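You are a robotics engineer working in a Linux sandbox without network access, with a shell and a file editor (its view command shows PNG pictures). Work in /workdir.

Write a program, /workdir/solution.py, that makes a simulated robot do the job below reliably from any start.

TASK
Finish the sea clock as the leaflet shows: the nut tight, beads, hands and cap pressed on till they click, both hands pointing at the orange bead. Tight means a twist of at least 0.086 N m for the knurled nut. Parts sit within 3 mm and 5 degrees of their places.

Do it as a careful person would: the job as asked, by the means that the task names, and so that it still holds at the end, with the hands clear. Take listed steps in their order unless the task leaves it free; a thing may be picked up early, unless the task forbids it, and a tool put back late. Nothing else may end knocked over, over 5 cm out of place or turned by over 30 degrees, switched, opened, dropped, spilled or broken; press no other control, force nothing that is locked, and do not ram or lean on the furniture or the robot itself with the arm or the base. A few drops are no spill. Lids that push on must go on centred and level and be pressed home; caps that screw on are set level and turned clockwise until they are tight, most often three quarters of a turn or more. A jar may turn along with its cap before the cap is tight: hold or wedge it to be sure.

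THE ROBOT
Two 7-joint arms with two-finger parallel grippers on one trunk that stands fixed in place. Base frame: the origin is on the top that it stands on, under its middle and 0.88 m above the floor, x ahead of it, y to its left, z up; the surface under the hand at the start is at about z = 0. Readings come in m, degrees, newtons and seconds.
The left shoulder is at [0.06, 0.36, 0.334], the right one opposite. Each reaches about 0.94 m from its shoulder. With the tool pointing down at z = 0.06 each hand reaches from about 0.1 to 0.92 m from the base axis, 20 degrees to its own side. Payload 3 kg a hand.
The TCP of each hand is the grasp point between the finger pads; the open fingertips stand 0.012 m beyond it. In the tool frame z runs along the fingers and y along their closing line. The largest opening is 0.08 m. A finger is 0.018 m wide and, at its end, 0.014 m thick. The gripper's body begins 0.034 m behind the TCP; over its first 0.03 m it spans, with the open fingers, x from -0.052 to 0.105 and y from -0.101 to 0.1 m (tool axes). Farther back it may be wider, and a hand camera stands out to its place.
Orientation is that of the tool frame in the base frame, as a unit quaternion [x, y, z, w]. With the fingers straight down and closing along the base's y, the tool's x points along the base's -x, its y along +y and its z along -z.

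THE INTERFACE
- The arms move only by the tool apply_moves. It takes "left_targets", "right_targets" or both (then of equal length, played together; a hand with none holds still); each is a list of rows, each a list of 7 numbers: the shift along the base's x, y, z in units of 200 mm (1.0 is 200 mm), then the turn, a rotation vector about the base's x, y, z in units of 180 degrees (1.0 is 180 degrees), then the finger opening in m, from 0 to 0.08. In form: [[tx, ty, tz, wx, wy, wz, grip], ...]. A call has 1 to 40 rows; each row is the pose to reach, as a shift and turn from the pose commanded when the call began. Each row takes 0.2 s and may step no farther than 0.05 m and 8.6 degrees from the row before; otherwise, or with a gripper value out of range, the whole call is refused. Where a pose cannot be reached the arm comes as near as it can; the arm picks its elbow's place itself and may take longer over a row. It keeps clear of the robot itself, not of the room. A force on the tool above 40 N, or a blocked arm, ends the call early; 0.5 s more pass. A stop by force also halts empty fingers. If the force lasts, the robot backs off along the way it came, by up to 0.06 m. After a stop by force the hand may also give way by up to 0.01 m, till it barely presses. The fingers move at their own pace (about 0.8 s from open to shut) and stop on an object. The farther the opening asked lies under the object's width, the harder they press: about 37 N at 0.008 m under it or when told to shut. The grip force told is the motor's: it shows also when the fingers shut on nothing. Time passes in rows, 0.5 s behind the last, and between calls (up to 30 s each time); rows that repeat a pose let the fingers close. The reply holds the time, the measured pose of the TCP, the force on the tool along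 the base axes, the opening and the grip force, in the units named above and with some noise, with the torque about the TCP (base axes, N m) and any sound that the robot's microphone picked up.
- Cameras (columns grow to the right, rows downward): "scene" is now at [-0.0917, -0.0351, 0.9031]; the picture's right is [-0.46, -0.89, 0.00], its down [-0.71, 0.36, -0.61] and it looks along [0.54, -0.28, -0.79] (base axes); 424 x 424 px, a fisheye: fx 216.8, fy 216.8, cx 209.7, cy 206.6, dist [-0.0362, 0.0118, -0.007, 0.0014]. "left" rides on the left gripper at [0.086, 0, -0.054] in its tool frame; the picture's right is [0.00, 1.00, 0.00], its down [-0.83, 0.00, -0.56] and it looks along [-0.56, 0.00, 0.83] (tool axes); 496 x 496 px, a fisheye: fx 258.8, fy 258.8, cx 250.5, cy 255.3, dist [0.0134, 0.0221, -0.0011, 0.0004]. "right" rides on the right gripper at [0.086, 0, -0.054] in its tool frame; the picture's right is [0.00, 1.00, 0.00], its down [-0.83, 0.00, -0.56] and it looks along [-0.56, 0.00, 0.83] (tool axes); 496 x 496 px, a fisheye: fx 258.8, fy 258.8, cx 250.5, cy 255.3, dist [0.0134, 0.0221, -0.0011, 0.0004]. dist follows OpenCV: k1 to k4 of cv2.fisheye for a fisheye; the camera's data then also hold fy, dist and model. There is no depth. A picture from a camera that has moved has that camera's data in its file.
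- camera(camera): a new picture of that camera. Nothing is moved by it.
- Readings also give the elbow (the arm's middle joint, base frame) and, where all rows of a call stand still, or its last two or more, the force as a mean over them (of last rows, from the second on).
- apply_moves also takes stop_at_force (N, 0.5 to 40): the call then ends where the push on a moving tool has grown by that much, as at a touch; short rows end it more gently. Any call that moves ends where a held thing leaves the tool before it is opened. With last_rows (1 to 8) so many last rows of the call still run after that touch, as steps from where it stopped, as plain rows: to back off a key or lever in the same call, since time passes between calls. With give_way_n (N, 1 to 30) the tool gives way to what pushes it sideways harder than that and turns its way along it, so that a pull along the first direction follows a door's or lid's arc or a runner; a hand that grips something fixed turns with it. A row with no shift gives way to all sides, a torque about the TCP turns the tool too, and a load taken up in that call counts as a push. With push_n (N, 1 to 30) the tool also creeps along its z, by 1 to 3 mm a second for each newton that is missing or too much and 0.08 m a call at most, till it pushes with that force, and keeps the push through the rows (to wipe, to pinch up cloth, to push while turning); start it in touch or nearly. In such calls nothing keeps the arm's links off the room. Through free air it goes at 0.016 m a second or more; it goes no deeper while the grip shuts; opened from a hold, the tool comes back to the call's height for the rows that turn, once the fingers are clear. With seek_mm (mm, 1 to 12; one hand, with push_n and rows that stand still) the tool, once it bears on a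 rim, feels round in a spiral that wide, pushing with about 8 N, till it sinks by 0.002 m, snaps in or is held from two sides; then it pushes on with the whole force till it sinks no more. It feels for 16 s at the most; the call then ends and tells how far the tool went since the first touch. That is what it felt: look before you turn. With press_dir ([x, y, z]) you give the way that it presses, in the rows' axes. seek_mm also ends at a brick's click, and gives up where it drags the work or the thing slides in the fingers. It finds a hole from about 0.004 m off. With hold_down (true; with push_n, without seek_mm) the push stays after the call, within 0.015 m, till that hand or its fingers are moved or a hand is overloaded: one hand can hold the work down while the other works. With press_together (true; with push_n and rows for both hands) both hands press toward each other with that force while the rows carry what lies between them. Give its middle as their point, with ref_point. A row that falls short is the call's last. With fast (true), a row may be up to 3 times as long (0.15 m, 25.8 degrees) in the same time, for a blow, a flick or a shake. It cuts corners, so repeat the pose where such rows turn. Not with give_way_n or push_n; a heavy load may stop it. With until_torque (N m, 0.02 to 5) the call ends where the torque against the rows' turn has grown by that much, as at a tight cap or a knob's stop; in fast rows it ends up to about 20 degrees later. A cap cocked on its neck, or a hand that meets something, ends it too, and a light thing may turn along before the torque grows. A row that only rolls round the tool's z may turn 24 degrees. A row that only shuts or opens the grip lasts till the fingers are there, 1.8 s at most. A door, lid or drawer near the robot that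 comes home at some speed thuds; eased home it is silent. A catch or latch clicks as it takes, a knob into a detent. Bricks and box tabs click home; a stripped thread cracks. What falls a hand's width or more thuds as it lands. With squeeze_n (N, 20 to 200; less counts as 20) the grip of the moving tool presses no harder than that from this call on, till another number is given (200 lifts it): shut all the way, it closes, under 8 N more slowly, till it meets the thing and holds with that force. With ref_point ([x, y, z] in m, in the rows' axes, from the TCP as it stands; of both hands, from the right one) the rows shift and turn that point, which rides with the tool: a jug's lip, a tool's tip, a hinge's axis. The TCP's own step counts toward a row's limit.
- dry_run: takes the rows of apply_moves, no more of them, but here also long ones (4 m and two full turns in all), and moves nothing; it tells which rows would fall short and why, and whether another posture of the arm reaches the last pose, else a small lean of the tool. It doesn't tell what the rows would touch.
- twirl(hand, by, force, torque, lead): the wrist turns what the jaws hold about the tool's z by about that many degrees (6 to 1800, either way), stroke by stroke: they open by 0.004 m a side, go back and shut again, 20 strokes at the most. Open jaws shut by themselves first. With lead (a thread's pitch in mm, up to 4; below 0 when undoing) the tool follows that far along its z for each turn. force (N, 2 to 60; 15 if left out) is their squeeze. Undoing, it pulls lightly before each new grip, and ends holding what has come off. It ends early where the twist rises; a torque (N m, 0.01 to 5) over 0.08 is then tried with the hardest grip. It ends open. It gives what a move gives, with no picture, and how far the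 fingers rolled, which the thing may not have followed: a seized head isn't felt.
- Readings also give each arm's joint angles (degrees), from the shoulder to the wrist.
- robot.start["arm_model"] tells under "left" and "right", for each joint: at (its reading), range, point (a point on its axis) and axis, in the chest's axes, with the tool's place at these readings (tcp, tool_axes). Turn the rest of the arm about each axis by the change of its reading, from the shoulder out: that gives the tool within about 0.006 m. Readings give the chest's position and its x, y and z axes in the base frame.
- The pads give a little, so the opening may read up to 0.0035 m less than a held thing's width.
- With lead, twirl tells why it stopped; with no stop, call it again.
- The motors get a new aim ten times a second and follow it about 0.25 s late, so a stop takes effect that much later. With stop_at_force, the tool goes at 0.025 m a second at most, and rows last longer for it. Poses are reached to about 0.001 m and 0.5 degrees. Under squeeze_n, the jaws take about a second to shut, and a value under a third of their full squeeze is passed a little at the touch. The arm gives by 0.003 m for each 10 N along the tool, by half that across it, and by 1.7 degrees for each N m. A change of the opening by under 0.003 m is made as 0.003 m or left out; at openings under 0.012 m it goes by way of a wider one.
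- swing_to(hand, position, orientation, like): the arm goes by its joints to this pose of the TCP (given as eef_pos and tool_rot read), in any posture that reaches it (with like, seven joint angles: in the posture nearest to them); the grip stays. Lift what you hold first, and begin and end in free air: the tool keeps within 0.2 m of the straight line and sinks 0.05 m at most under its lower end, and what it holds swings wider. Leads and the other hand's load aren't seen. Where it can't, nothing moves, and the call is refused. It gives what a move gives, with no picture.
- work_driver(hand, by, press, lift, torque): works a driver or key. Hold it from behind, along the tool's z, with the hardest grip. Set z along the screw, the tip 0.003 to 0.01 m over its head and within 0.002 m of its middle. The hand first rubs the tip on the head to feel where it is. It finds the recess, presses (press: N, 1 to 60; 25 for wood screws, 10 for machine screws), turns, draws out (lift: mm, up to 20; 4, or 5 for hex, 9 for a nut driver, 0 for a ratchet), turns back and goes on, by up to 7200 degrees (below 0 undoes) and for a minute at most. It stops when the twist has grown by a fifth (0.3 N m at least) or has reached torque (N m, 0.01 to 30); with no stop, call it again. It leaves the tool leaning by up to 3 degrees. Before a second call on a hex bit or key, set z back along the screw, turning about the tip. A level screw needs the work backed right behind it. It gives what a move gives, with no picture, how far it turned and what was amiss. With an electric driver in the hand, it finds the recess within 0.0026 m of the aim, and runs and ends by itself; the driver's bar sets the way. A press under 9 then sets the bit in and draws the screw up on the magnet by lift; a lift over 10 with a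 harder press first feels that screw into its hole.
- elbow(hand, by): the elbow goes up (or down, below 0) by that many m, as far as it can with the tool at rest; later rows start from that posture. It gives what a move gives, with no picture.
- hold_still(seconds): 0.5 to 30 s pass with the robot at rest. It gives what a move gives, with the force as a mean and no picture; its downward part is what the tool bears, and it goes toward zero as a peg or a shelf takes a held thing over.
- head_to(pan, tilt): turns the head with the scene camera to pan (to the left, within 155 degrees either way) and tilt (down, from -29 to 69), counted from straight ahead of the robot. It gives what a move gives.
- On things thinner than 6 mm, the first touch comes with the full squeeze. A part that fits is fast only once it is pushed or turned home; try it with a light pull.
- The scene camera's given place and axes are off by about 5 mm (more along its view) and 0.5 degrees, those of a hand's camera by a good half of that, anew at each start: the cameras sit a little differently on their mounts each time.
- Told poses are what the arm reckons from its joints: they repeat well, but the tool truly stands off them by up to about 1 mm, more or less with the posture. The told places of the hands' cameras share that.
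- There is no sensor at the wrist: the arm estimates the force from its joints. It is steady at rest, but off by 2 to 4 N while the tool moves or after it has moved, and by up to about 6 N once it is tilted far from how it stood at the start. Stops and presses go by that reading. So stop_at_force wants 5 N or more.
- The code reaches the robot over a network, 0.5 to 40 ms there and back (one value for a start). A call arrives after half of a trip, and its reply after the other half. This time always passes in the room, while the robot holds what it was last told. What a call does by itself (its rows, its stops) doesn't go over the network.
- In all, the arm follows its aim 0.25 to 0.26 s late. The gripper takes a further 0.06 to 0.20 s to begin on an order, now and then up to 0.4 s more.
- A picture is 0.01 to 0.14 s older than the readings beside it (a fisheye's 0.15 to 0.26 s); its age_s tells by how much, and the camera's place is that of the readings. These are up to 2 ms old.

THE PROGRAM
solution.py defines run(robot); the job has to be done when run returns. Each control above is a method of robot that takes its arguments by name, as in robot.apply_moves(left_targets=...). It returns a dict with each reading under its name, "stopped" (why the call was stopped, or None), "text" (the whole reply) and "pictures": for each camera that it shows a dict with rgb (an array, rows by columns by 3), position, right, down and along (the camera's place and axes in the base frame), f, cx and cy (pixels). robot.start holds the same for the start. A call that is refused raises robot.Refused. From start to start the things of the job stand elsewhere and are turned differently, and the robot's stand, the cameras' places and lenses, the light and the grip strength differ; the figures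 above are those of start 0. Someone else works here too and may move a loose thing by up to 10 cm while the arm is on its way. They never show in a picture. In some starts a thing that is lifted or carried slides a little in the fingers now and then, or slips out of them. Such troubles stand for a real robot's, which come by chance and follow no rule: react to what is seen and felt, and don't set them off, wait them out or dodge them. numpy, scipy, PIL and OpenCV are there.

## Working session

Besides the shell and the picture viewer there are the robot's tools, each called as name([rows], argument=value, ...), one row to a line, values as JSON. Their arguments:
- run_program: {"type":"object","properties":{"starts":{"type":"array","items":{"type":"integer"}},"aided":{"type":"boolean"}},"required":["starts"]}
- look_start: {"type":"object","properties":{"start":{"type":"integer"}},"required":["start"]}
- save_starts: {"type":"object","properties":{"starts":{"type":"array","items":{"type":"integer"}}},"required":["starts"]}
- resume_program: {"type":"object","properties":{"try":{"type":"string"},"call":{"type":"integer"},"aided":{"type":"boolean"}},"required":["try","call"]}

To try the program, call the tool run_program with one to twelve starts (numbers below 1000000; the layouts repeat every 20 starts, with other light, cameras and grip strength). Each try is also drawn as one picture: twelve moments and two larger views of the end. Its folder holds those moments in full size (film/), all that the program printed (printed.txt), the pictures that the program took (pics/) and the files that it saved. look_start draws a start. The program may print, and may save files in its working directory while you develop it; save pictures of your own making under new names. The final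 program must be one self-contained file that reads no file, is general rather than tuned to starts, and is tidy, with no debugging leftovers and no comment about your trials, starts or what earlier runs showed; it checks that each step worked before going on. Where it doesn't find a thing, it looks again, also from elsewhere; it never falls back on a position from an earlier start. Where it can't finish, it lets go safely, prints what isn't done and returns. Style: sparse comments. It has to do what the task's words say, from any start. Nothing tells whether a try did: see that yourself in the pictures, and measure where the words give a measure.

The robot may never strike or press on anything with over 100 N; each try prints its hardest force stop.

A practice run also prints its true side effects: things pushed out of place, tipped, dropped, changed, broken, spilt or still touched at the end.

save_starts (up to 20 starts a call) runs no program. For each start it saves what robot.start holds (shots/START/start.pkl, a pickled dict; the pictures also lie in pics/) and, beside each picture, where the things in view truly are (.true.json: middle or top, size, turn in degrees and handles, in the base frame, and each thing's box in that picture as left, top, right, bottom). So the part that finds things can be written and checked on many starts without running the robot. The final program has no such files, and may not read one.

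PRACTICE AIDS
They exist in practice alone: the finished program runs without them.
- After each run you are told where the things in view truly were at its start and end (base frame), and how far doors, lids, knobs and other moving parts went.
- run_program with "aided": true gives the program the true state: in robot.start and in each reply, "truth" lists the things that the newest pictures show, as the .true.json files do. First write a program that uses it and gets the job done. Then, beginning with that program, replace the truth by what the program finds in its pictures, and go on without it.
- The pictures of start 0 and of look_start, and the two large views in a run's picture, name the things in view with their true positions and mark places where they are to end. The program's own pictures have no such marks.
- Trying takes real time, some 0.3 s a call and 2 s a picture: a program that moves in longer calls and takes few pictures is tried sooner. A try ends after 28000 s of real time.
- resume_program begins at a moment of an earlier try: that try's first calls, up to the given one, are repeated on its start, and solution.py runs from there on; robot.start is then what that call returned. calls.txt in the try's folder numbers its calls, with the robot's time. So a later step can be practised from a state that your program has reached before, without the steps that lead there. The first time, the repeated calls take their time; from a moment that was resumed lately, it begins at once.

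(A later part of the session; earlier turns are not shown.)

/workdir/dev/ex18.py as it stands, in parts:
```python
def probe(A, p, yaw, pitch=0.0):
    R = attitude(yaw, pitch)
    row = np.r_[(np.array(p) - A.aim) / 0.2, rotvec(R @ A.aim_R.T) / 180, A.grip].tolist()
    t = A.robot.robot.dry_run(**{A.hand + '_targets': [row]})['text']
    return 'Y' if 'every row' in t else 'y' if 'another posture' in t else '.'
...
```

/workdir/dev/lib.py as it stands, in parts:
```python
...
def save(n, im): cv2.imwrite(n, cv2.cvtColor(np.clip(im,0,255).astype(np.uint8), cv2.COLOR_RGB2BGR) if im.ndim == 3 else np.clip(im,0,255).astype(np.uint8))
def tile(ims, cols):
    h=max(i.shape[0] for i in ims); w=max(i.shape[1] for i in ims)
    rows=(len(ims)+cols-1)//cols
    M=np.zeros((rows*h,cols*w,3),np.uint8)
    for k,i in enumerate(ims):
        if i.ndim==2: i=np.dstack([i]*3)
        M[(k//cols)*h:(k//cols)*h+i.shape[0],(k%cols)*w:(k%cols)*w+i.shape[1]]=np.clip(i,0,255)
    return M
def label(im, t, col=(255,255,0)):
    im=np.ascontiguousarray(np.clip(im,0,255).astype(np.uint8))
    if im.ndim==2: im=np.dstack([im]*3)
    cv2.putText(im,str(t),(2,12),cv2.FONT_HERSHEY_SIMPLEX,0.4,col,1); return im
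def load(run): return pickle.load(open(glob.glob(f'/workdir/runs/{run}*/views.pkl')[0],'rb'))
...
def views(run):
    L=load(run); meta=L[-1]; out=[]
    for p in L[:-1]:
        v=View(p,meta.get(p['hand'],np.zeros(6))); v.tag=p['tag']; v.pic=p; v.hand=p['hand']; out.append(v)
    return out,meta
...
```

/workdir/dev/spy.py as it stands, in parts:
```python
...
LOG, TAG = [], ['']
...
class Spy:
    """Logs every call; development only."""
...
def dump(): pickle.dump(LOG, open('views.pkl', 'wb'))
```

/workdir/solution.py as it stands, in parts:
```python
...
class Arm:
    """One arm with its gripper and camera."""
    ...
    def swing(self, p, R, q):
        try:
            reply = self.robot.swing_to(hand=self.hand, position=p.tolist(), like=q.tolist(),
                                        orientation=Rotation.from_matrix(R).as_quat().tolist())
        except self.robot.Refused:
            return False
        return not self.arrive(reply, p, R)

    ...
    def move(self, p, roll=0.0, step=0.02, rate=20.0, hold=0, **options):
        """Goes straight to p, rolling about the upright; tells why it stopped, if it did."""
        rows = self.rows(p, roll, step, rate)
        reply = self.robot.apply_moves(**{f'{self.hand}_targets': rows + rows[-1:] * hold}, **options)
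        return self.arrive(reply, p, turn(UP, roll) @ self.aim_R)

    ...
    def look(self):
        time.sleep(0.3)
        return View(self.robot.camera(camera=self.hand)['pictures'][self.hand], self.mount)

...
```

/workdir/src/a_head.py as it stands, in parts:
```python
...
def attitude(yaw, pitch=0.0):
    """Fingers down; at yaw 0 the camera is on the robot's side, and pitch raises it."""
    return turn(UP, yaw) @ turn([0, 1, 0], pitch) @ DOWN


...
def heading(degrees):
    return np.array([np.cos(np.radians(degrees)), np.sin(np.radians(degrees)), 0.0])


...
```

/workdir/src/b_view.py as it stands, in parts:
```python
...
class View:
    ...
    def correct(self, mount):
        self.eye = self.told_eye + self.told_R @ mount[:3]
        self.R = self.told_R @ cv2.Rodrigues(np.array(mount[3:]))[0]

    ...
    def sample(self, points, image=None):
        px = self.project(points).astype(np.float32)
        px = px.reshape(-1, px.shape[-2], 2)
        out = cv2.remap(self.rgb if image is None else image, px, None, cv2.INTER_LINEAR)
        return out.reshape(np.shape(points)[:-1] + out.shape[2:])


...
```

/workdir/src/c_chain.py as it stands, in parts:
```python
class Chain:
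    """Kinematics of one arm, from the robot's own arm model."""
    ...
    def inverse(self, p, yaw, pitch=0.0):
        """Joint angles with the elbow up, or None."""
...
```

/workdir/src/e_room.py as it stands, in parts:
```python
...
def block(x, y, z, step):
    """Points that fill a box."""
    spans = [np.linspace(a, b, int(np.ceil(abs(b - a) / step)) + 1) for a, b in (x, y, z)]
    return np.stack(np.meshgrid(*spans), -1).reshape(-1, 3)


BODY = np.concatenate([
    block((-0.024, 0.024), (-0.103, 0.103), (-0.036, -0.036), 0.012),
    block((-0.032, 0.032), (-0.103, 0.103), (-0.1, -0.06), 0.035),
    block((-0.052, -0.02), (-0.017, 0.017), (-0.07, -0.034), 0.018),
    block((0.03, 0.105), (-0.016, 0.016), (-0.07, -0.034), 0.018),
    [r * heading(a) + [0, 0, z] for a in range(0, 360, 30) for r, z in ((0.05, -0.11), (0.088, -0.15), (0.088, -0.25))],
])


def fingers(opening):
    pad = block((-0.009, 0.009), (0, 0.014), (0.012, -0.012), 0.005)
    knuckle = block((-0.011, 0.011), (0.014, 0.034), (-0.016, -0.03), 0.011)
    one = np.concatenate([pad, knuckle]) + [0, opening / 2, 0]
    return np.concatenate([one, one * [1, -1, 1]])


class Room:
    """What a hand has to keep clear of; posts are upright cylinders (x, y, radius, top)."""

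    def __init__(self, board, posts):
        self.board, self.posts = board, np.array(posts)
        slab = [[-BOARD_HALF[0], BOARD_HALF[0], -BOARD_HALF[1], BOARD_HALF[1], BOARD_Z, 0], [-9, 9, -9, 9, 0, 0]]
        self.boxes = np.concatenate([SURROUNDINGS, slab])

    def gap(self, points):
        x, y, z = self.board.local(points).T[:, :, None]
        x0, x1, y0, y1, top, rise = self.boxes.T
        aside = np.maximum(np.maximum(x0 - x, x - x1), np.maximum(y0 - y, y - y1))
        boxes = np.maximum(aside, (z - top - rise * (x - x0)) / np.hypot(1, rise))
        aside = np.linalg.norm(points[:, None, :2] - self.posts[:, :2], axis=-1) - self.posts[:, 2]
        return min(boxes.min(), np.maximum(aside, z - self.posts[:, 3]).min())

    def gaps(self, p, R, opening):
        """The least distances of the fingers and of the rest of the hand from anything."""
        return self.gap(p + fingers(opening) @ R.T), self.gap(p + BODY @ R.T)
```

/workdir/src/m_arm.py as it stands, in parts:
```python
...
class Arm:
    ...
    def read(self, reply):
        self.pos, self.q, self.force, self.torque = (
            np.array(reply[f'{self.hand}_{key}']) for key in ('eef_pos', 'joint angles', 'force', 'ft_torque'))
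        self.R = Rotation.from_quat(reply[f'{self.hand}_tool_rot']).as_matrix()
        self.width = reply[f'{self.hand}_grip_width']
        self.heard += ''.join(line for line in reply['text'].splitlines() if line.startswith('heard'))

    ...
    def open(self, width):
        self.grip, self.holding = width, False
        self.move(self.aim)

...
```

run_program(starts=[4], aided=true)

```text
start 4: the program ran to its end; ended at 27 s after 662 calls; force stops 0; side effects: none; picture: runs/024_start4/film.png
truly, at the start (base frame, m): clock face middle [0.23, -0.007, 0.041], turned -21.0 degrees; washer middle [0.353, 0.125, 0.019], turned -90.0 degrees; knurled nut middle [0.276, 0.14, 0.014], turned -19.0 degrees; short hand middle [0.178, -0.172, 0.014], turned 49.0 degrees; long hand middle [0.228, -0.22, 0.014], turned 87.0 degrees; spindle cap middle [0.177, -0.304, 0.006], turned -74.0 degrees; orange hour bead middle [0.308, 0.289, 0.006], turned 107.0 degrees; white hour bead middle [0.333, 0.18, 0.015], turned 168.0 degrees; white hour bead middle [0.195, 0.275, 0.015], turned -167.0 degrees; white hour bead middle [0.202, 0.194, 0.015], turned 98.0 degrees; resin stirrer head middle [0.396, 0.45, 0.299], slid to 0.0 (shut 0.0, open 0.11); resin stirrer paddle middle [0.348, 0.45, 0.184], turned to 0.0 degrees (shut 0.0, open 360.0); resin stirrer plug middle [0.673, 0.35, 0.24], turned -90.0 degrees; paint shaker plug middle [0.673, 0.15, 0.24], turned -90.0 degrees; sea clock leaflet middle [0.53, -0.081, 0.133], turned -90.0 degrees; paint shaker rubber cup middle [0.453, 0.23, 0.082], slid to -0.0 (shut 0.0, open 0.004)
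truly, at the end (base frame, m): clock face middle [0.23, -0.007, 0.041], turned -21.0 degrees; washer middle [0.353, 0.125, 0.019], turned -90.0 degrees; knurled nut middle [0.276, 0.14, 0.014], turned -19.0 degrees; short hand middle [0.178, -0.172, 0.014], turned 49.0 degrees; long hand middle [0.228, -0.22, 0.014], turned 87.0 degrees; orange hour bead middle [0.308, 0.289, 0.006], turned 107.0 degrees; white hour bead middle [0.333, 0.18, 0.015], turned 168.0 degrees; white hour bead middle [0.195, 0.275, 0.015], turned -167.0 degrees; white hour bead middle [0.202, 0.194, 0.015], turned 98.0 degrees; ink bottle middle [0.568, -0.35, 0.578], turned -110.0 degrees; ink bottle middle [0.565, -0.397, 0.578], turned -108.0 degrees; ink bottle middle [0.569, -0.304, 0.578], turned -58.0 degrees; ink bottle middle [0.567, -0.445, 0.578], turned -112.0 degrees; ink bottle middle [0.567, -0.252, 0.578], turned -100.0 degrees; paint shaker rubber cup middle [0.453, 0.23, 0.082], slid to -0.0 (shut 0.0, open 0.004); clock making board middle [0.285, -0.01, 0.011], turned -90.0 degrees
truly, parts that move: resin stirrer head slides from 0 (shut) to 110 (open) mm: 0 at the start, 0 to 0 on the way, 0 at the end; resin stirrer paddle turns from 0 (shut) to 360 (open) degrees: 0 at the start, 0 to 0 on the way, 0 at the end; paint shaker rubber cup slides from 0 (shut) to 4 (open) mm: -0 at the start, -0 to -0 on the way, -0 at the end; resin stirrer power switch turns from 0 (shut) to 40 (open) degrees: -0 at the start, -0 to -0 on the way, -0 at the end; ultraviolet lamp tray slides from 0 (shut) to 130 (open) mm: 0 at the start, 0 to 0 on the way, 0 at the end; ultraviolet lamp start button slides from 0 (shut) to 3 (open) mm: -0 at the start, -0 to -0 on the way, -0 at the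 end
```

```bash
cd /workdir && grep -v "#" runs/024_start4/log.txt; grep REF runs/024_start4/log.txt; python3 - <<'E'
exec(open('/workdir/dev/lib.py').read())
st=pickle.load(open('shots/4/start.pkl','rb'))
out=pickle.load(open('runs/024_start4/probe.pkl','rb'))
ch={h:Chain(st,h) for h in ('left','right')}
for hand in ('right','left'):
  for target in ((0.177, -0.304, 0.017), (0.19, -0.307, 0.052), (0.236, -0.292, 0.025)):
    for pitch in (-18,0,15,30,45,60):
        s=''
        for yaw in range(-180,180,20):
            R=attitude(yaw,pitch); P=np.array(target)+BODY@R.T
            d=np.hypot(P[:,0]-0.06,P[:,1]+0.36).min()
            ik=ch[hand].inverse(np.array(target),yaw,pitch) is not None
            s+=' %s%s%3d'%(out[hand,target,yaw,pitch],' ' if ik else '!',d*1000)
        print(hand[0],target[0],'%3d'%pitch,s)
E
```

```text
right (0.177, -0.304, 0.017)  -18 ..................
right (0.177, -0.304, 0.017)    0 ..................
right (0.177, -0.304, 0.017)   15 ..................
right (0.177, -0.304, 0.017)   30 ..................
right (0.177, -0.304, 0.017)   45 ..................
right (0.177, -0.304, 0.017)   60 ........YYYYY.....
right (0.19, -0.307, 0.052)  -18 .y................
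right (0.19, -0.307, 0.052)    0 ..................
right (0.19, -0.307, 0.052)   15 ..................
right (0.19, -0.307, 0.052)   30 ..................
right (0.19, -0.307, 0.052)   45 ........YYYYY.....
right (0.19, -0.307, 0.052)   60 ........YYYYYY....
right (0.236, -0.292, 0.025)  -18 YyYYY...........YY
right (0.236, -0.292, 0.025)    0 yyyy....y...y....y
right (0.236, -0.292, 0.025)   15 y.y....YYY.YYY...y
right (0.236, -0.292, 0.025)   30 .......YYYYYYY....
right (0.236, -0.292, 0.025)   45 ......YYYYYYYYY...
right (0.236, -0.292, 0.025)   60 ......YYYYYYYYY...
left (0.177, -0.304, 0.017)  -18 ..................
left (0.177, -0.304, 0.017)    0 ..................
left (0.177, -0.304, 0.017)   15 ..................
left (0.177, -0.304, 0.017)   30 ..................
left (0.177, -0.304, 0.017)   45 ..................
left (0.177, -0.304, 0.017)   60 .........YYYYY....
left (0.19, -0.307, 0.052)  -18 .Y.Y.............Y
left (0.19, -0.307, 0.052)    0 ..................
left (0.19, -0.307, 0.052)   15 ..................
left (0.19, -0.307, 0.052)   30 ..................
left (0.19, -0.307, 0.052)   45 ........YYYYY.....
left (0.19, -0.307, 0.052)   60 .........YYYYY....
left (0.236, -0.292, 0.025)  -18 YYYYY...........YY
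left (0.236, -0.292, 0.025)    0 YYYY....Y...y....Y
left (0.236, -0.292, 0.025)   15 YYYY...YYY..YY....
left (0.236, -0.292, 0.025)   30 .......YYYYYYY....
left (0.236, -0.292, 0.025)   45 ........YYYYYYY...
left (0.236, -0.292, 0.025)   60 .........YYYYY....
r 0.177 -18  .! 87 .! 90 .! 88 .! 86 .! 63 .! 31 .! 26 .! 15 .! 14 .! 12 .!  8 .! 13 .! 12 .! 14 .! 21 .! 26 .! 44 .! 79
r 0.177   0  .! 42 .! 42 .! 49 .! 42 .! 42 .! 22 .! 26 .! 26 .! 49 .! 41 .! 24 .! 26 .! 42 .! 42 .! 22 .! 26 .! 26 .! 49
r 0.177  15  .! 12 .! 13 .! 17 .!  2 .! 18 .! 22 .! 26 .! 41 .! 74 .! 46 .! 36 .! 36 .! 59 .! 60 .! 29 .! 26 .! 15 .! 18
r 0.177  30  .! 20 .! 25 .! 19 .!  6 .!  3 .! 22 .! 27 .! 53 .! 78 .! 58 .! 55 .! 54 .! 66 .! 72 .! 38 .! 26 .! 15 .! 16
r 0.177  45  .! 13 .! 19 .! 12 .! 14 .!  4 .! 21 .! 32 .! 63 .  86 .  77 .  78 .  77 .  80 .  83 .! 48 .! 26 .  15 .! 10
r 0.177  60  .! 15 .! 15 .! 11 .!  3 .!  5 .  21 .  39 .  74 Y 102 Y 102 Y 106 Y 103 Y 101 .  94 .  58 .  27 .! 15 .! 11
r 0.19 -18  .! 97 y!101 .! 98 .! 94 .! 64 .! 38 .! 36 .! 21 .! 23 .! 14 .! 11 .! 14 .! 12 .! 20 .! 34 .! 36 .! 57 .! 92
r 0.19   0  .! 54 .! 52 .! 57 .! 54 .! 45 .! 34 .! 36 .! 39 .! 57 .! 44 .! 35 .! 39 .! 54 .! 45 .! 34 .! 36 .! 39 .! 57
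r 0.19  15  .! 12 .! 10 .!  4 .! 10 .! 23 .! 34 .! 36 .! 54 .! 79 .! 52 .! 47 .! 49 .! 72 .! 61 .! 37 .! 36 .! 22 .! 18
r 0.19  30  .! 14 .! 12 .!  7 .! 10 .! 16 .! 34 .! 39 .! 66 .! 83 .! 67 .! 66 .! 65 .! 79 .! 73 .! 43 .! 36 .! 21 .! 20
r 0.19  45  .! 11 .! 26 .! 10 .!  5 .! 16 .! 34 .! 45 .! 76 Y  94 Y  87 Y  90 Y  87 Y  92 .! 84 .! 51 .! 36 .! 21 .!  6
r 0.19  60  .! 24 .! 20 .! 24 .! 10 .! 16 .! 34 .  52 .  87 Y 112 Y 113 Y 117 Y 113 Y 112 Y  95 .  59 .! 36 .! 21 .!  8
r 0.236 -18  Y!146 y!149 Y!146 Y!135 Y!103 .! 85 .! 83 .! 68 .! 53 .! 35 .! 27 .! 33 .! 50 .! 68 .! 82 .! 85 Y!100 Y!131
r 0.236   0  y!102 y!100 y!103 y!102 .! 87 .! 82 .! 83 .! 85 y!103 .! 88 .! 83 .! 86 y!102 .! 87 .! 82 .! 83 .! 85 y!103
r 0.236  15  y! 44 .! 39 y! 43 .! 57 .  71 .  82 .! 84 Y! 98 Y!118 Y! 98 .! 96 Y! 97 Y!115 Y!100 .! 84 .! 83 .  71 y! 59
r 0.236  30  .! 15 .! 13 .! 21 .! 37 .! 61 .! 82 .! 87 Y 108 Y 127 Y 114 Y 114 Y 113 Y 125 Y 111 .! 88 .! 83 .! 63 .! 39
r 0.236  45  .! 20 .! 20 .! 25 .! 42 .! 58 .  82 Y  91 Y 117 Y 141 Y 136 Y 138 Y 136 Y 140 Y 121 Y  93 .  83 .! 62 .! 48
r 0.236  60  .! 20 .! 15 .! 17 .! 34 .  58 .  82 Y  96 Y 126 Y 160 Y 161 Y 165 Y 161 Y 160 Y 130 Y  99 .  83 .  62 .! 38
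l 0.177 -18  .  87 .  90 .  88 .  86 .  63 .  31 .  26 .  15 .  14 .  12 .!  8 .! 13 .! 12 .  14 .  21 .  26 .  44 .  79
l 0.177   0  .  42 .  42 .  49 .  42 .  42 .  22 .  26 .  26 .  49 .  41 .  24 .  26 .! 42 .  42 .  22 .  26 .  26 .  49
l 0.177  15  .  12 .  13 .  17 .   2 .  18 .  22 .  26 .  41 .  74 .  46 .  36 .  36 .  59 .  60 .  29 .  26 .  15 .  18
l 0.177  30  .  20 .  25 .  19 .   6 .   3 .  22 .  27 .  53 .  78 .  58 .  55 .  54 .  66 .  72 .  38 .  26 .  15 .  16
l 0.177  45  .  13 .  19 .  12 .! 14 .!  4 .! 21 .! 32 .! 63 .  86 .  77 .  78 .  77 .  80 .  83 .! 48 .  26 .  15 .  10
l 0.177  60  .  15 .  15 .! 11 .!  3 .!  5 .! 21 .! 39 .! 74 .!102 Y 102 Y 106 Y 103 Y 101 Y! 94 .! 58 .! 27 .  15 .  11
l 0.19 -18  .  97 Y 101 .  98 Y  94 .  64 .  38 .  36 .  21 .  23 .  14 .  11 .! 14 .! 12 .  20 .  34 .  36 .  57 Y  92
l 0.19   0  .  54 .  52 .  57 .  54 .  45 .  34 .  36 .  39 .  57 .  44 .  35 .  39 .! 54 .  45 .  34 .  36 .  39 .  57
l 0.19  15  .  12 .  10 .   4 .  10 .  23 .  34 .  36 .  54 .  79 .  52 .  47 .  49 .! 72 .  61 .  37 .  36 .  22 .  18
l 0.19  30  .  14 .  12 .   7 .  10 .  16 .  34 .  39 .  66 .  83 .  67 .  66 .  65 .  79 .  73 .  43 .  36 .  21 .  20
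l 0.19  45  .  11 .  26 .  10 .!  5 .! 16 .! 34 .! 45 .! 76 Y  94 Y  87 Y  90 Y  87 Y  92 .  84 .  51 .  36 .  21 .   6
l 0.19  60  .  24 .  20 .! 24 .! 10 .! 16 .! 34 .! 52 .! 87 .!112 Y 113 Y 117 Y 113 Y 112 Y! 95 .! 59 .! 36 .  21 .   8
l 0.236 -18  Y 146 Y 149 Y 146 Y 135 Y 103 .  85 .  83 .  68 .  53 .  35 .  27 .! 33 .! 50 .  68 .  82 .  85 Y 100 Y 131
l 0.236   0  Y 102 Y 100 Y 103 Y 102 .  87 .  82 .  83 .  85 Y 103 .  88 .  83 .  86 y!102 .  87 .  82 .  83 .  85 Y 103
l 0.236  15  Y  44 Y  39 Y  43 Y  57 .  71 .  82 .  84 Y  98 Y 118 Y  98 .  96 .  97 Y 115 Y 100 .  84 .  83 .  71 .  59
l 0.236  30  .  15 .  13 .  21 .  37 .  61 .  82 .  87 Y 108 Y 127 Y 114 Y 114 Y 113 Y 125 Y 111 .  88 .  83 .  63 .  39
l 0.236  45  .  20 .  20 .  25 .! 42 .! 58 .! 82 .! 91 .!117 Y 141 Y 136 Y 138 Y 136 Y 140 Y 121 Y! 93 .  83 .  62 .  48
l 0.236  60  .  20 .  15 .  17 .! 34 .! 58 .! 82 .! 96 .!126 .!160 Y 161 Y 165 Y 161 Y 160 Y!130 .! 99 .! 83 .  62 .  38
```

```bash
cd /workdir && cat > dev/ex19.py <<'E'
def run(robot):
    robot = Spy(robot)
    L, R = Arm(robot, 'left'), Arm(robot, 'right')
    for A in (L, R):
        A.move(A.aim + [-0.03, 0, 0.06]); A.move(np.array([0.3, A.aim[1], A.aim[2] + 0.04]), step=0.03)
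    R.open(0.026)
    p = np.array([0.3, -0.2, 0.3]); R.swing(p, attitude(0), R.chain.inverse(p, 0))
    p = np.array([0.3, 0.2, 0.33]); L.swing(p, attitude(-90, -30), L.chain.inverse(p, -90, -30))
    p = np.array([0.3, 0.09, 0.335]); L.swing(p, attitude(-90, -50), L.chain.inverse(p, -90, -50))
    for yaw in (0, 90, 180, -90):
        p = np.array([0.3, -0.2, 0.3]); R.swing(p, attitude(yaw), R.chain.inverse(p, yaw)); L.look()
    LOG.append(dict(tag='meta')); dump()
E
cat src/[a-y]_*.py dev/spy.py dev/ex19.py > solution.py
```

```text
(no output)
```

run_program(starts=[4], aided=true)

```text
start 4: the program ran to its end; ended at 28 s after 16 calls; force stops 0; side effects: none; picture: runs/025_start4/film.png
truly, at the start (base frame, m): clock face middle [0.23, -0.007, 0.041], turned -21.0 degrees; washer middle [0.353, 0.125, 0.019], turned -90.0 degrees; knurled nut middle [0.276, 0.14, 0.014], turned -19.0 degrees; short hand middle [0.178, -0.172, 0.014], turned 49.0 degrees; long hand middle [0.228, -0.22, 0.014], turned 87.0 degrees; spindle cap middle [0.177, -0.304, 0.006], turned -74.0 degrees; orange hour bead middle [0.308, 0.289, 0.006], turned 107.0 degrees; white hour bead middle [0.333, 0.18, 0.015], turned 168.0 degrees; white hour bead middle [0.195, 0.275, 0.015], turned -167.0 degrees; white hour bead middle [0.202, 0.194, 0.015], turned 98.0 degrees; resin stirrer head middle [0.396, 0.45, 0.299], slid to 0.0 (shut 0.0, open 0.11); resin stirrer paddle middle [0.348, 0.45, 0.184], turned to 0.0 degrees (shut 0.0, open 360.0); resin stirrer plug middle [0.673, 0.35, 0.24], turned -90.0 degrees; paint shaker plug middle [0.673, 0.15, 0.24], turned -90.0 degrees; sea clock leaflet middle [0.53, -0.081, 0.133], turned -90.0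 degrees; paint shaker rubber cup middle [0.453, 0.23, 0.082], slid to -0.0 (shut 0.0, open 0.004)
truly, at the end (base frame, m): clock face middle [0.23, -0.007, 0.041], turned -21.0 degrees; short hand middle [0.178, -0.172, 0.014], turned 49.0 degrees; long hand middle [0.228, -0.22, 0.014], turned 87.0 degrees; spindle cap middle [0.177, -0.304, 0.006], turned -74.0 degrees; sea clock leaflet middle [0.53, -0.081, 0.133], turned -90.0 degrees; clock making board middle [0.285, -0.01, 0.011], turned -90.0 degrees; ultraviolet lamp middle [0.418, -0.42, 0.048], turned -90.0 degrees; ultraviolet lamp tray middle [0.375, -0.42, 0.019], slid to 0.0 (shut 0.0, open 0.13); paint shaker plug middle [0.673, 0.15, 0.24], turned -90.0 degrees; ink bottle middle [0.567, -0.252, 0.578], turned -100.0 degrees; ink bottle middle [0.569, -0.304, 0.578], turned -58.0 degrees; ink bottle middle [0.568, -0.35, 0.578], turned -110.0 degrees; ink bottle middle [0.565, -0.397, 0.578], turned -108.0 degrees
truly, parts that move: resin stirrer head slides from 0 (shut) to 110 (open) mm: 0 at the start, 0 to 0 on the way, 0 at the end; resin stirrer paddle turns from 0 (shut) to 360 (open) degrees: 0 at the start, 0 to 0 on the way, 0 at the end; paint shaker rubber cup slides from 0 (shut) to 4 (open) mm: -0 at the start, -0 to -0 on the way, -0 at the end; resin stirrer power switch turns from 0 (shut) to 40 (open) degrees: -0 at the start, -0 to -0 on the way, -0 at the end; ultraviolet lamp start button slides from 0 (shut) to 3 (open) mm: -0 at the start, -0 to -0 on the way, -0 at the end; ultraviolet lamp tray slides from 0 (shut) to 130 (open) mm: 0 at the start, 0 to 0 on the way, 0 at the end
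```

```bash
cd /workdir && cut -c1-150 runs/025_start4/log.txt; cat > /tmp/a.py <<'E'
exec(open('/workdir/dev/lib.py').read())
V,_=views('025')
ims=[]
for k,v in enumerate(V):
    v.correct(np.array([-0.0013,-0.0035,0.0046,0.0012,0.002,-0.0022]))
    st=v.pic['state']; p=np.array(st['right_eef_pos']); R=Rotation.from_quat(st['right_tool_rot']).as_matrix()
    a=R[:,0] if k%2==0 else R[:,1]
    u,w=np.meshgrid(np.arange(-0.125,0.125,0.0003),np.arange(-0.2,0.03,0.0003))
    im=np.ascontiguousarray(np.clip(v.sample(p+u[...,None]*a+w[...,None]*R[:,2])*1.3,0,255).astype(np.uint8))
    for x in np.arange(-0.12,0.121,0.01):
        for z in np.arange(-0.2,0.021,0.01): cv2.circle(im,(int((x+0.125)/0.0003),int((z+0.2)/0.0003)),3 if abs(round(x*100))%5==0 and abs(round(z*100))%5==0 else 1,(255,0,0),-1)
    ims.append(label(im,str(np.round((v.eye-p)@R,3))))
save('/tmp/m.png',tile(ims,2))
E
python3 /tmp/a.py
```

```text
   #1 apply l t1 [413.4, 341.7, 394.8] yaw 0.0 pitch -0.1 F [0.9, 1.0, -0.7] Tz -0.07 w 80.0  
   #2 apply l t3 [299.8, 341.4, 434.7] yaw 0.0 pitch -0.1 F [1.8, 1.4, 1.2] Tz -0.08 w 80.0  
   #3 apply r t4 [454.7, -9.2, 386.0] yaw -0.1 pitch -0.1 F [1.0, 0.6, -0.3] Tz 0.15 w 80.0  
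   #4 apply r t6 [299.9, -9.2, 425.8] yaw -0.1 pitch -0.2 F [0.4, -0.4, -0.3] Tz -0.04 w 80.0  
   #5 apply r t7 [299.9, -9.1, 426.2] yaw -0.1 pitch -0.2 F [-0.4, -0.2, -0.1] Tz -0.11 w 25.6  
   #6 swing r t9 [300.1, -199.8, 300.1] yaw -0.1 pitch 0.0 F [0.4, 2.6, -0.4] Tz -0.05 w 25.6  
   #7 swing l t12 [300.1, 199.6, 329.3] yaw -89.8 pitch -30.1 F [0.7, 1.4, 0.7] Tz 0.05 w 80.0  
   #8 swing l t13 [300.2, 89.8, 335.3] yaw -90.0 pitch -49.9 F [1.5, 1.7, 0.0] Tz 0.25 w 80.0  
   #9 swing r t14 [300.1, -199.9, 300.1] yaw -0.1 pitch 0.1 F [0.5, 2.5, -0.4] Tz -0.05 w 25.6  
   #10 camera l 0 
   #11 swing r t17 [299.7, -199.9, 299.8] yaw 90.0 pitch 0.1 F [-0.1, 2.2, 0.2] Tz -0.02 w 25.6  
   #12 camera l 1 
   #13 swing r t20 [299.7, -200.0, 300.2] yaw -179.8 pitch 0.1 F [-0.5, 0.8, 0.8] Tz 0.12 w 25.6  
   #14 camera l 2 
   #15 swing r t27 [299.7, -200.1, 300.2] yaw -89.9 pitch -0.2 F [-0.1, 1.3, 0.3] Tz 0.03 w 25.6  
   #16 camera l 3 
```

View /tmp/m.png

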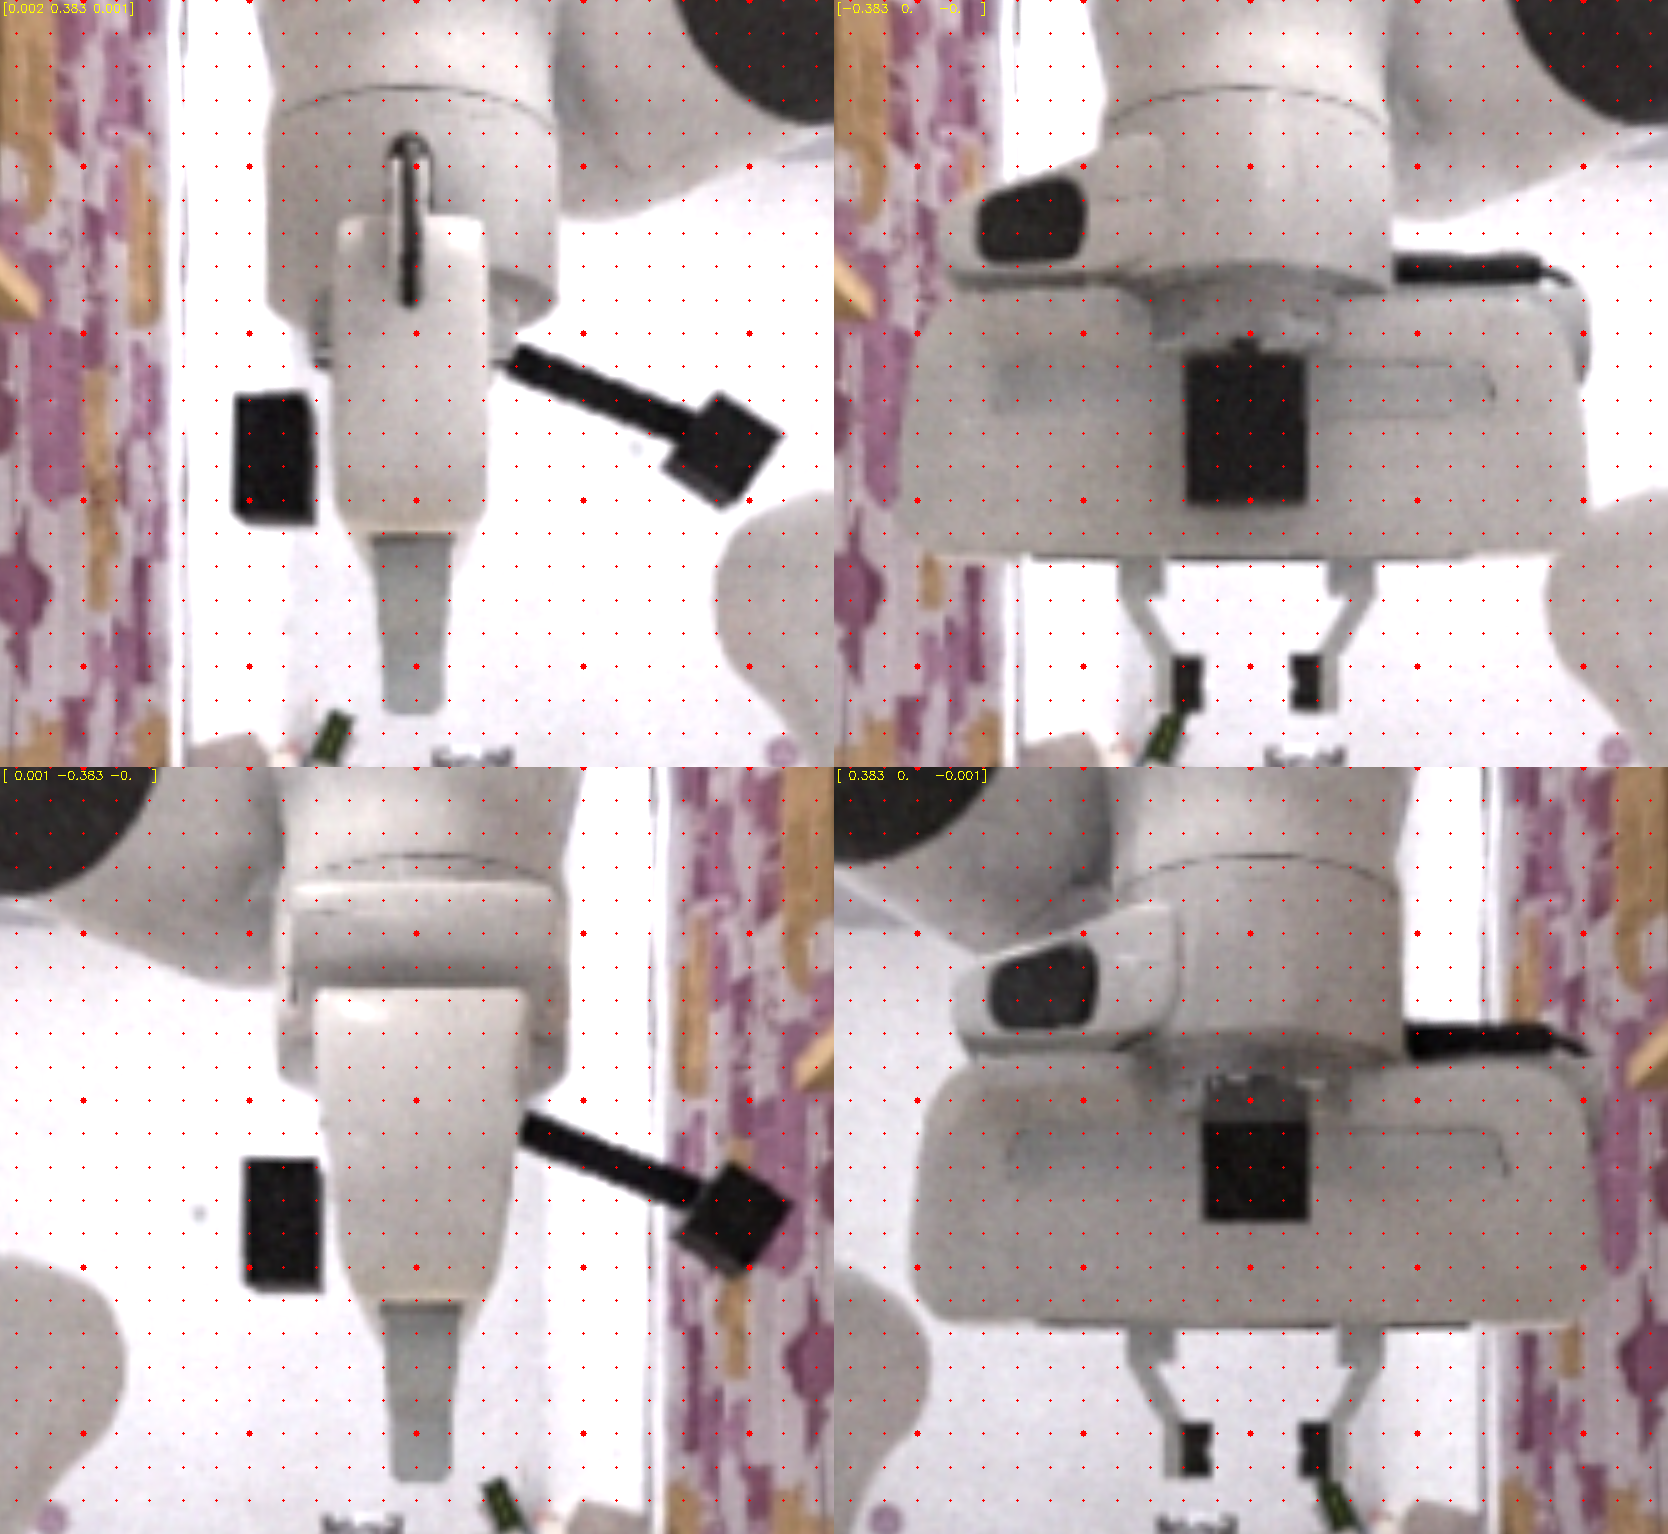

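```bash
cd /workdir && python3 - <<'E'
s=open('src/e_room.py').read()
old=s[s.index('BODY = np'):s.index('class Room')]
new='''BODY = np.concatenate([
    block((-0.019, 0.019), (-0.103, 0.103), (-0.034, -0.034), 0.011),
    block((-0.029, 0.029), (-0.103, 0.103), (-0.1, -0.06), 0.03),
    block((-0.053, -0.03), (-0.017, 0.017), (-0.081, -0.044), 0.012),
    block((-0.04, 0.04), (-0.088, -0.05), (-0.15, -0.112), 0.04),
    [[x, y, z] for y in (-0.013, 0, 0.013)
     for x, z in ((0.091, -0.049), (0.108, -0.072), (0.074, -0.061), (0.091, -0.084), (0.06, -0.075), (0.04, -0.082))],
    [r * heading(a) + [0, 0, z] for a in range(0, 360, 30) for r, z in ((0.047, -0.11), (0.062, -0.18), (0.062, -0.26))],
])


def fingers(opening):
    pad = block((-0.009, 0.009), (0, 0.014), (0.012, -0.004), 0.005)
    knuckle = block((-0.012, 0.012), (0.012, 0.027), (-0.018, -0.032), 0.012)
    one = np.concatenate([pad, knuckle]) + [0, opening / 2, 0]
    return np.concatenate([one, one * [1, -1, 1]])


'''
open('src/e_room.py','w').write(s.replace(old,new))
E
python3 - <<'E'
exec(open('/workdir/dev/lib.py').read())
print(len(BODY),len(fingers(0.02)))
out=pickle.load(open('/workdir/runs/024_start4/probe.pkl','rb'))
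rows=[]
for (hand,target,yaw,pitch),r in out.items():
    if hand!='left' or pitch>30: continue
    P=np.array(target)+BODY@attitude(yaw,pitch).T
    rows.append((round(np.hypot(P[:,0]-0.06,P[:,1]+0.36).min()*1000),r,target[0],yaw,pitch))
print([r for r in sorted(rows) if 84<r[0]<125 and r[1]=='.'])
print([r for r in sorted(rows) if r[0]<105 and r[1]!='.'])
for pitch in (-20,-25,-30):
    print(pitch,[round(np.hypot(*((np.array([0.177,-0.304,0.017])+BODY@attitude(yaw,pitch).T)[:,:2]-[0.06,-0.36]).T).min()*1000) for yaw in range(-220,-80,15)])
E
```

```text
298 254
[(85, '.', 0.236, -60, 15), (85, '.', 0.236, 40, 0), (86, '.', 0.177, -20, 30), (86, '.', 0.236, 100, 15), (86, '.', 0.236, 120, -18), (87, '.', 0.236, -80, -18), (87, '.', 0.236, 0, 0), (88, '.', 0.236, -40, 0), (88, '.', 0.236, 140, 0), (89, '.', 0.177, -180, -18), (89, '.', 0.236, -60, 30), (90, '.', 0.177, -140, -18), (90, '.', 0.177, -120, -18), (90, '.', 0.19, 60, 30), (90, '.', 0.236, -100, 0), (90, '.', 0.236, 80, 0), (90, '.', 0.236, 100, 30), (92, '.', 0.177, -160, -18), (94, '.', 0.19, -20, 30), (100, '.', 0.19, -180, -18), (100, '.', 0.19, -140, -18), (103, '.', 0.236, 20, 15), (105, '.', 0.236, 40, 15)]
[(62, 'Y', 0.236, -160, 15), (67, 'Y', 0.236, -140, 15), (68, 'Y', 0.236, -180, 15), (76, 'Y', 0.236, -120, 15), (95, 'Y', 0.19, 160, -18), (100, 'Y', 0.236, -40, 15), (101, 'Y', 0.19, -120, -18), (103, 'Y', 0.19, -160, -18), (103, 'Y', 0.236, 80, 15), (103, 'Y', 0.236, 140, -18)]
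-20 [49, 76, 92, 91, 94, 93, 91, 93, 69, 43]
-25 [53, 80, 96, 96, 100, 99, 96, 96, 73, 47]
-30 [56, 83, 100, 102, 105, 104, 101, 100, 76, 50]
```

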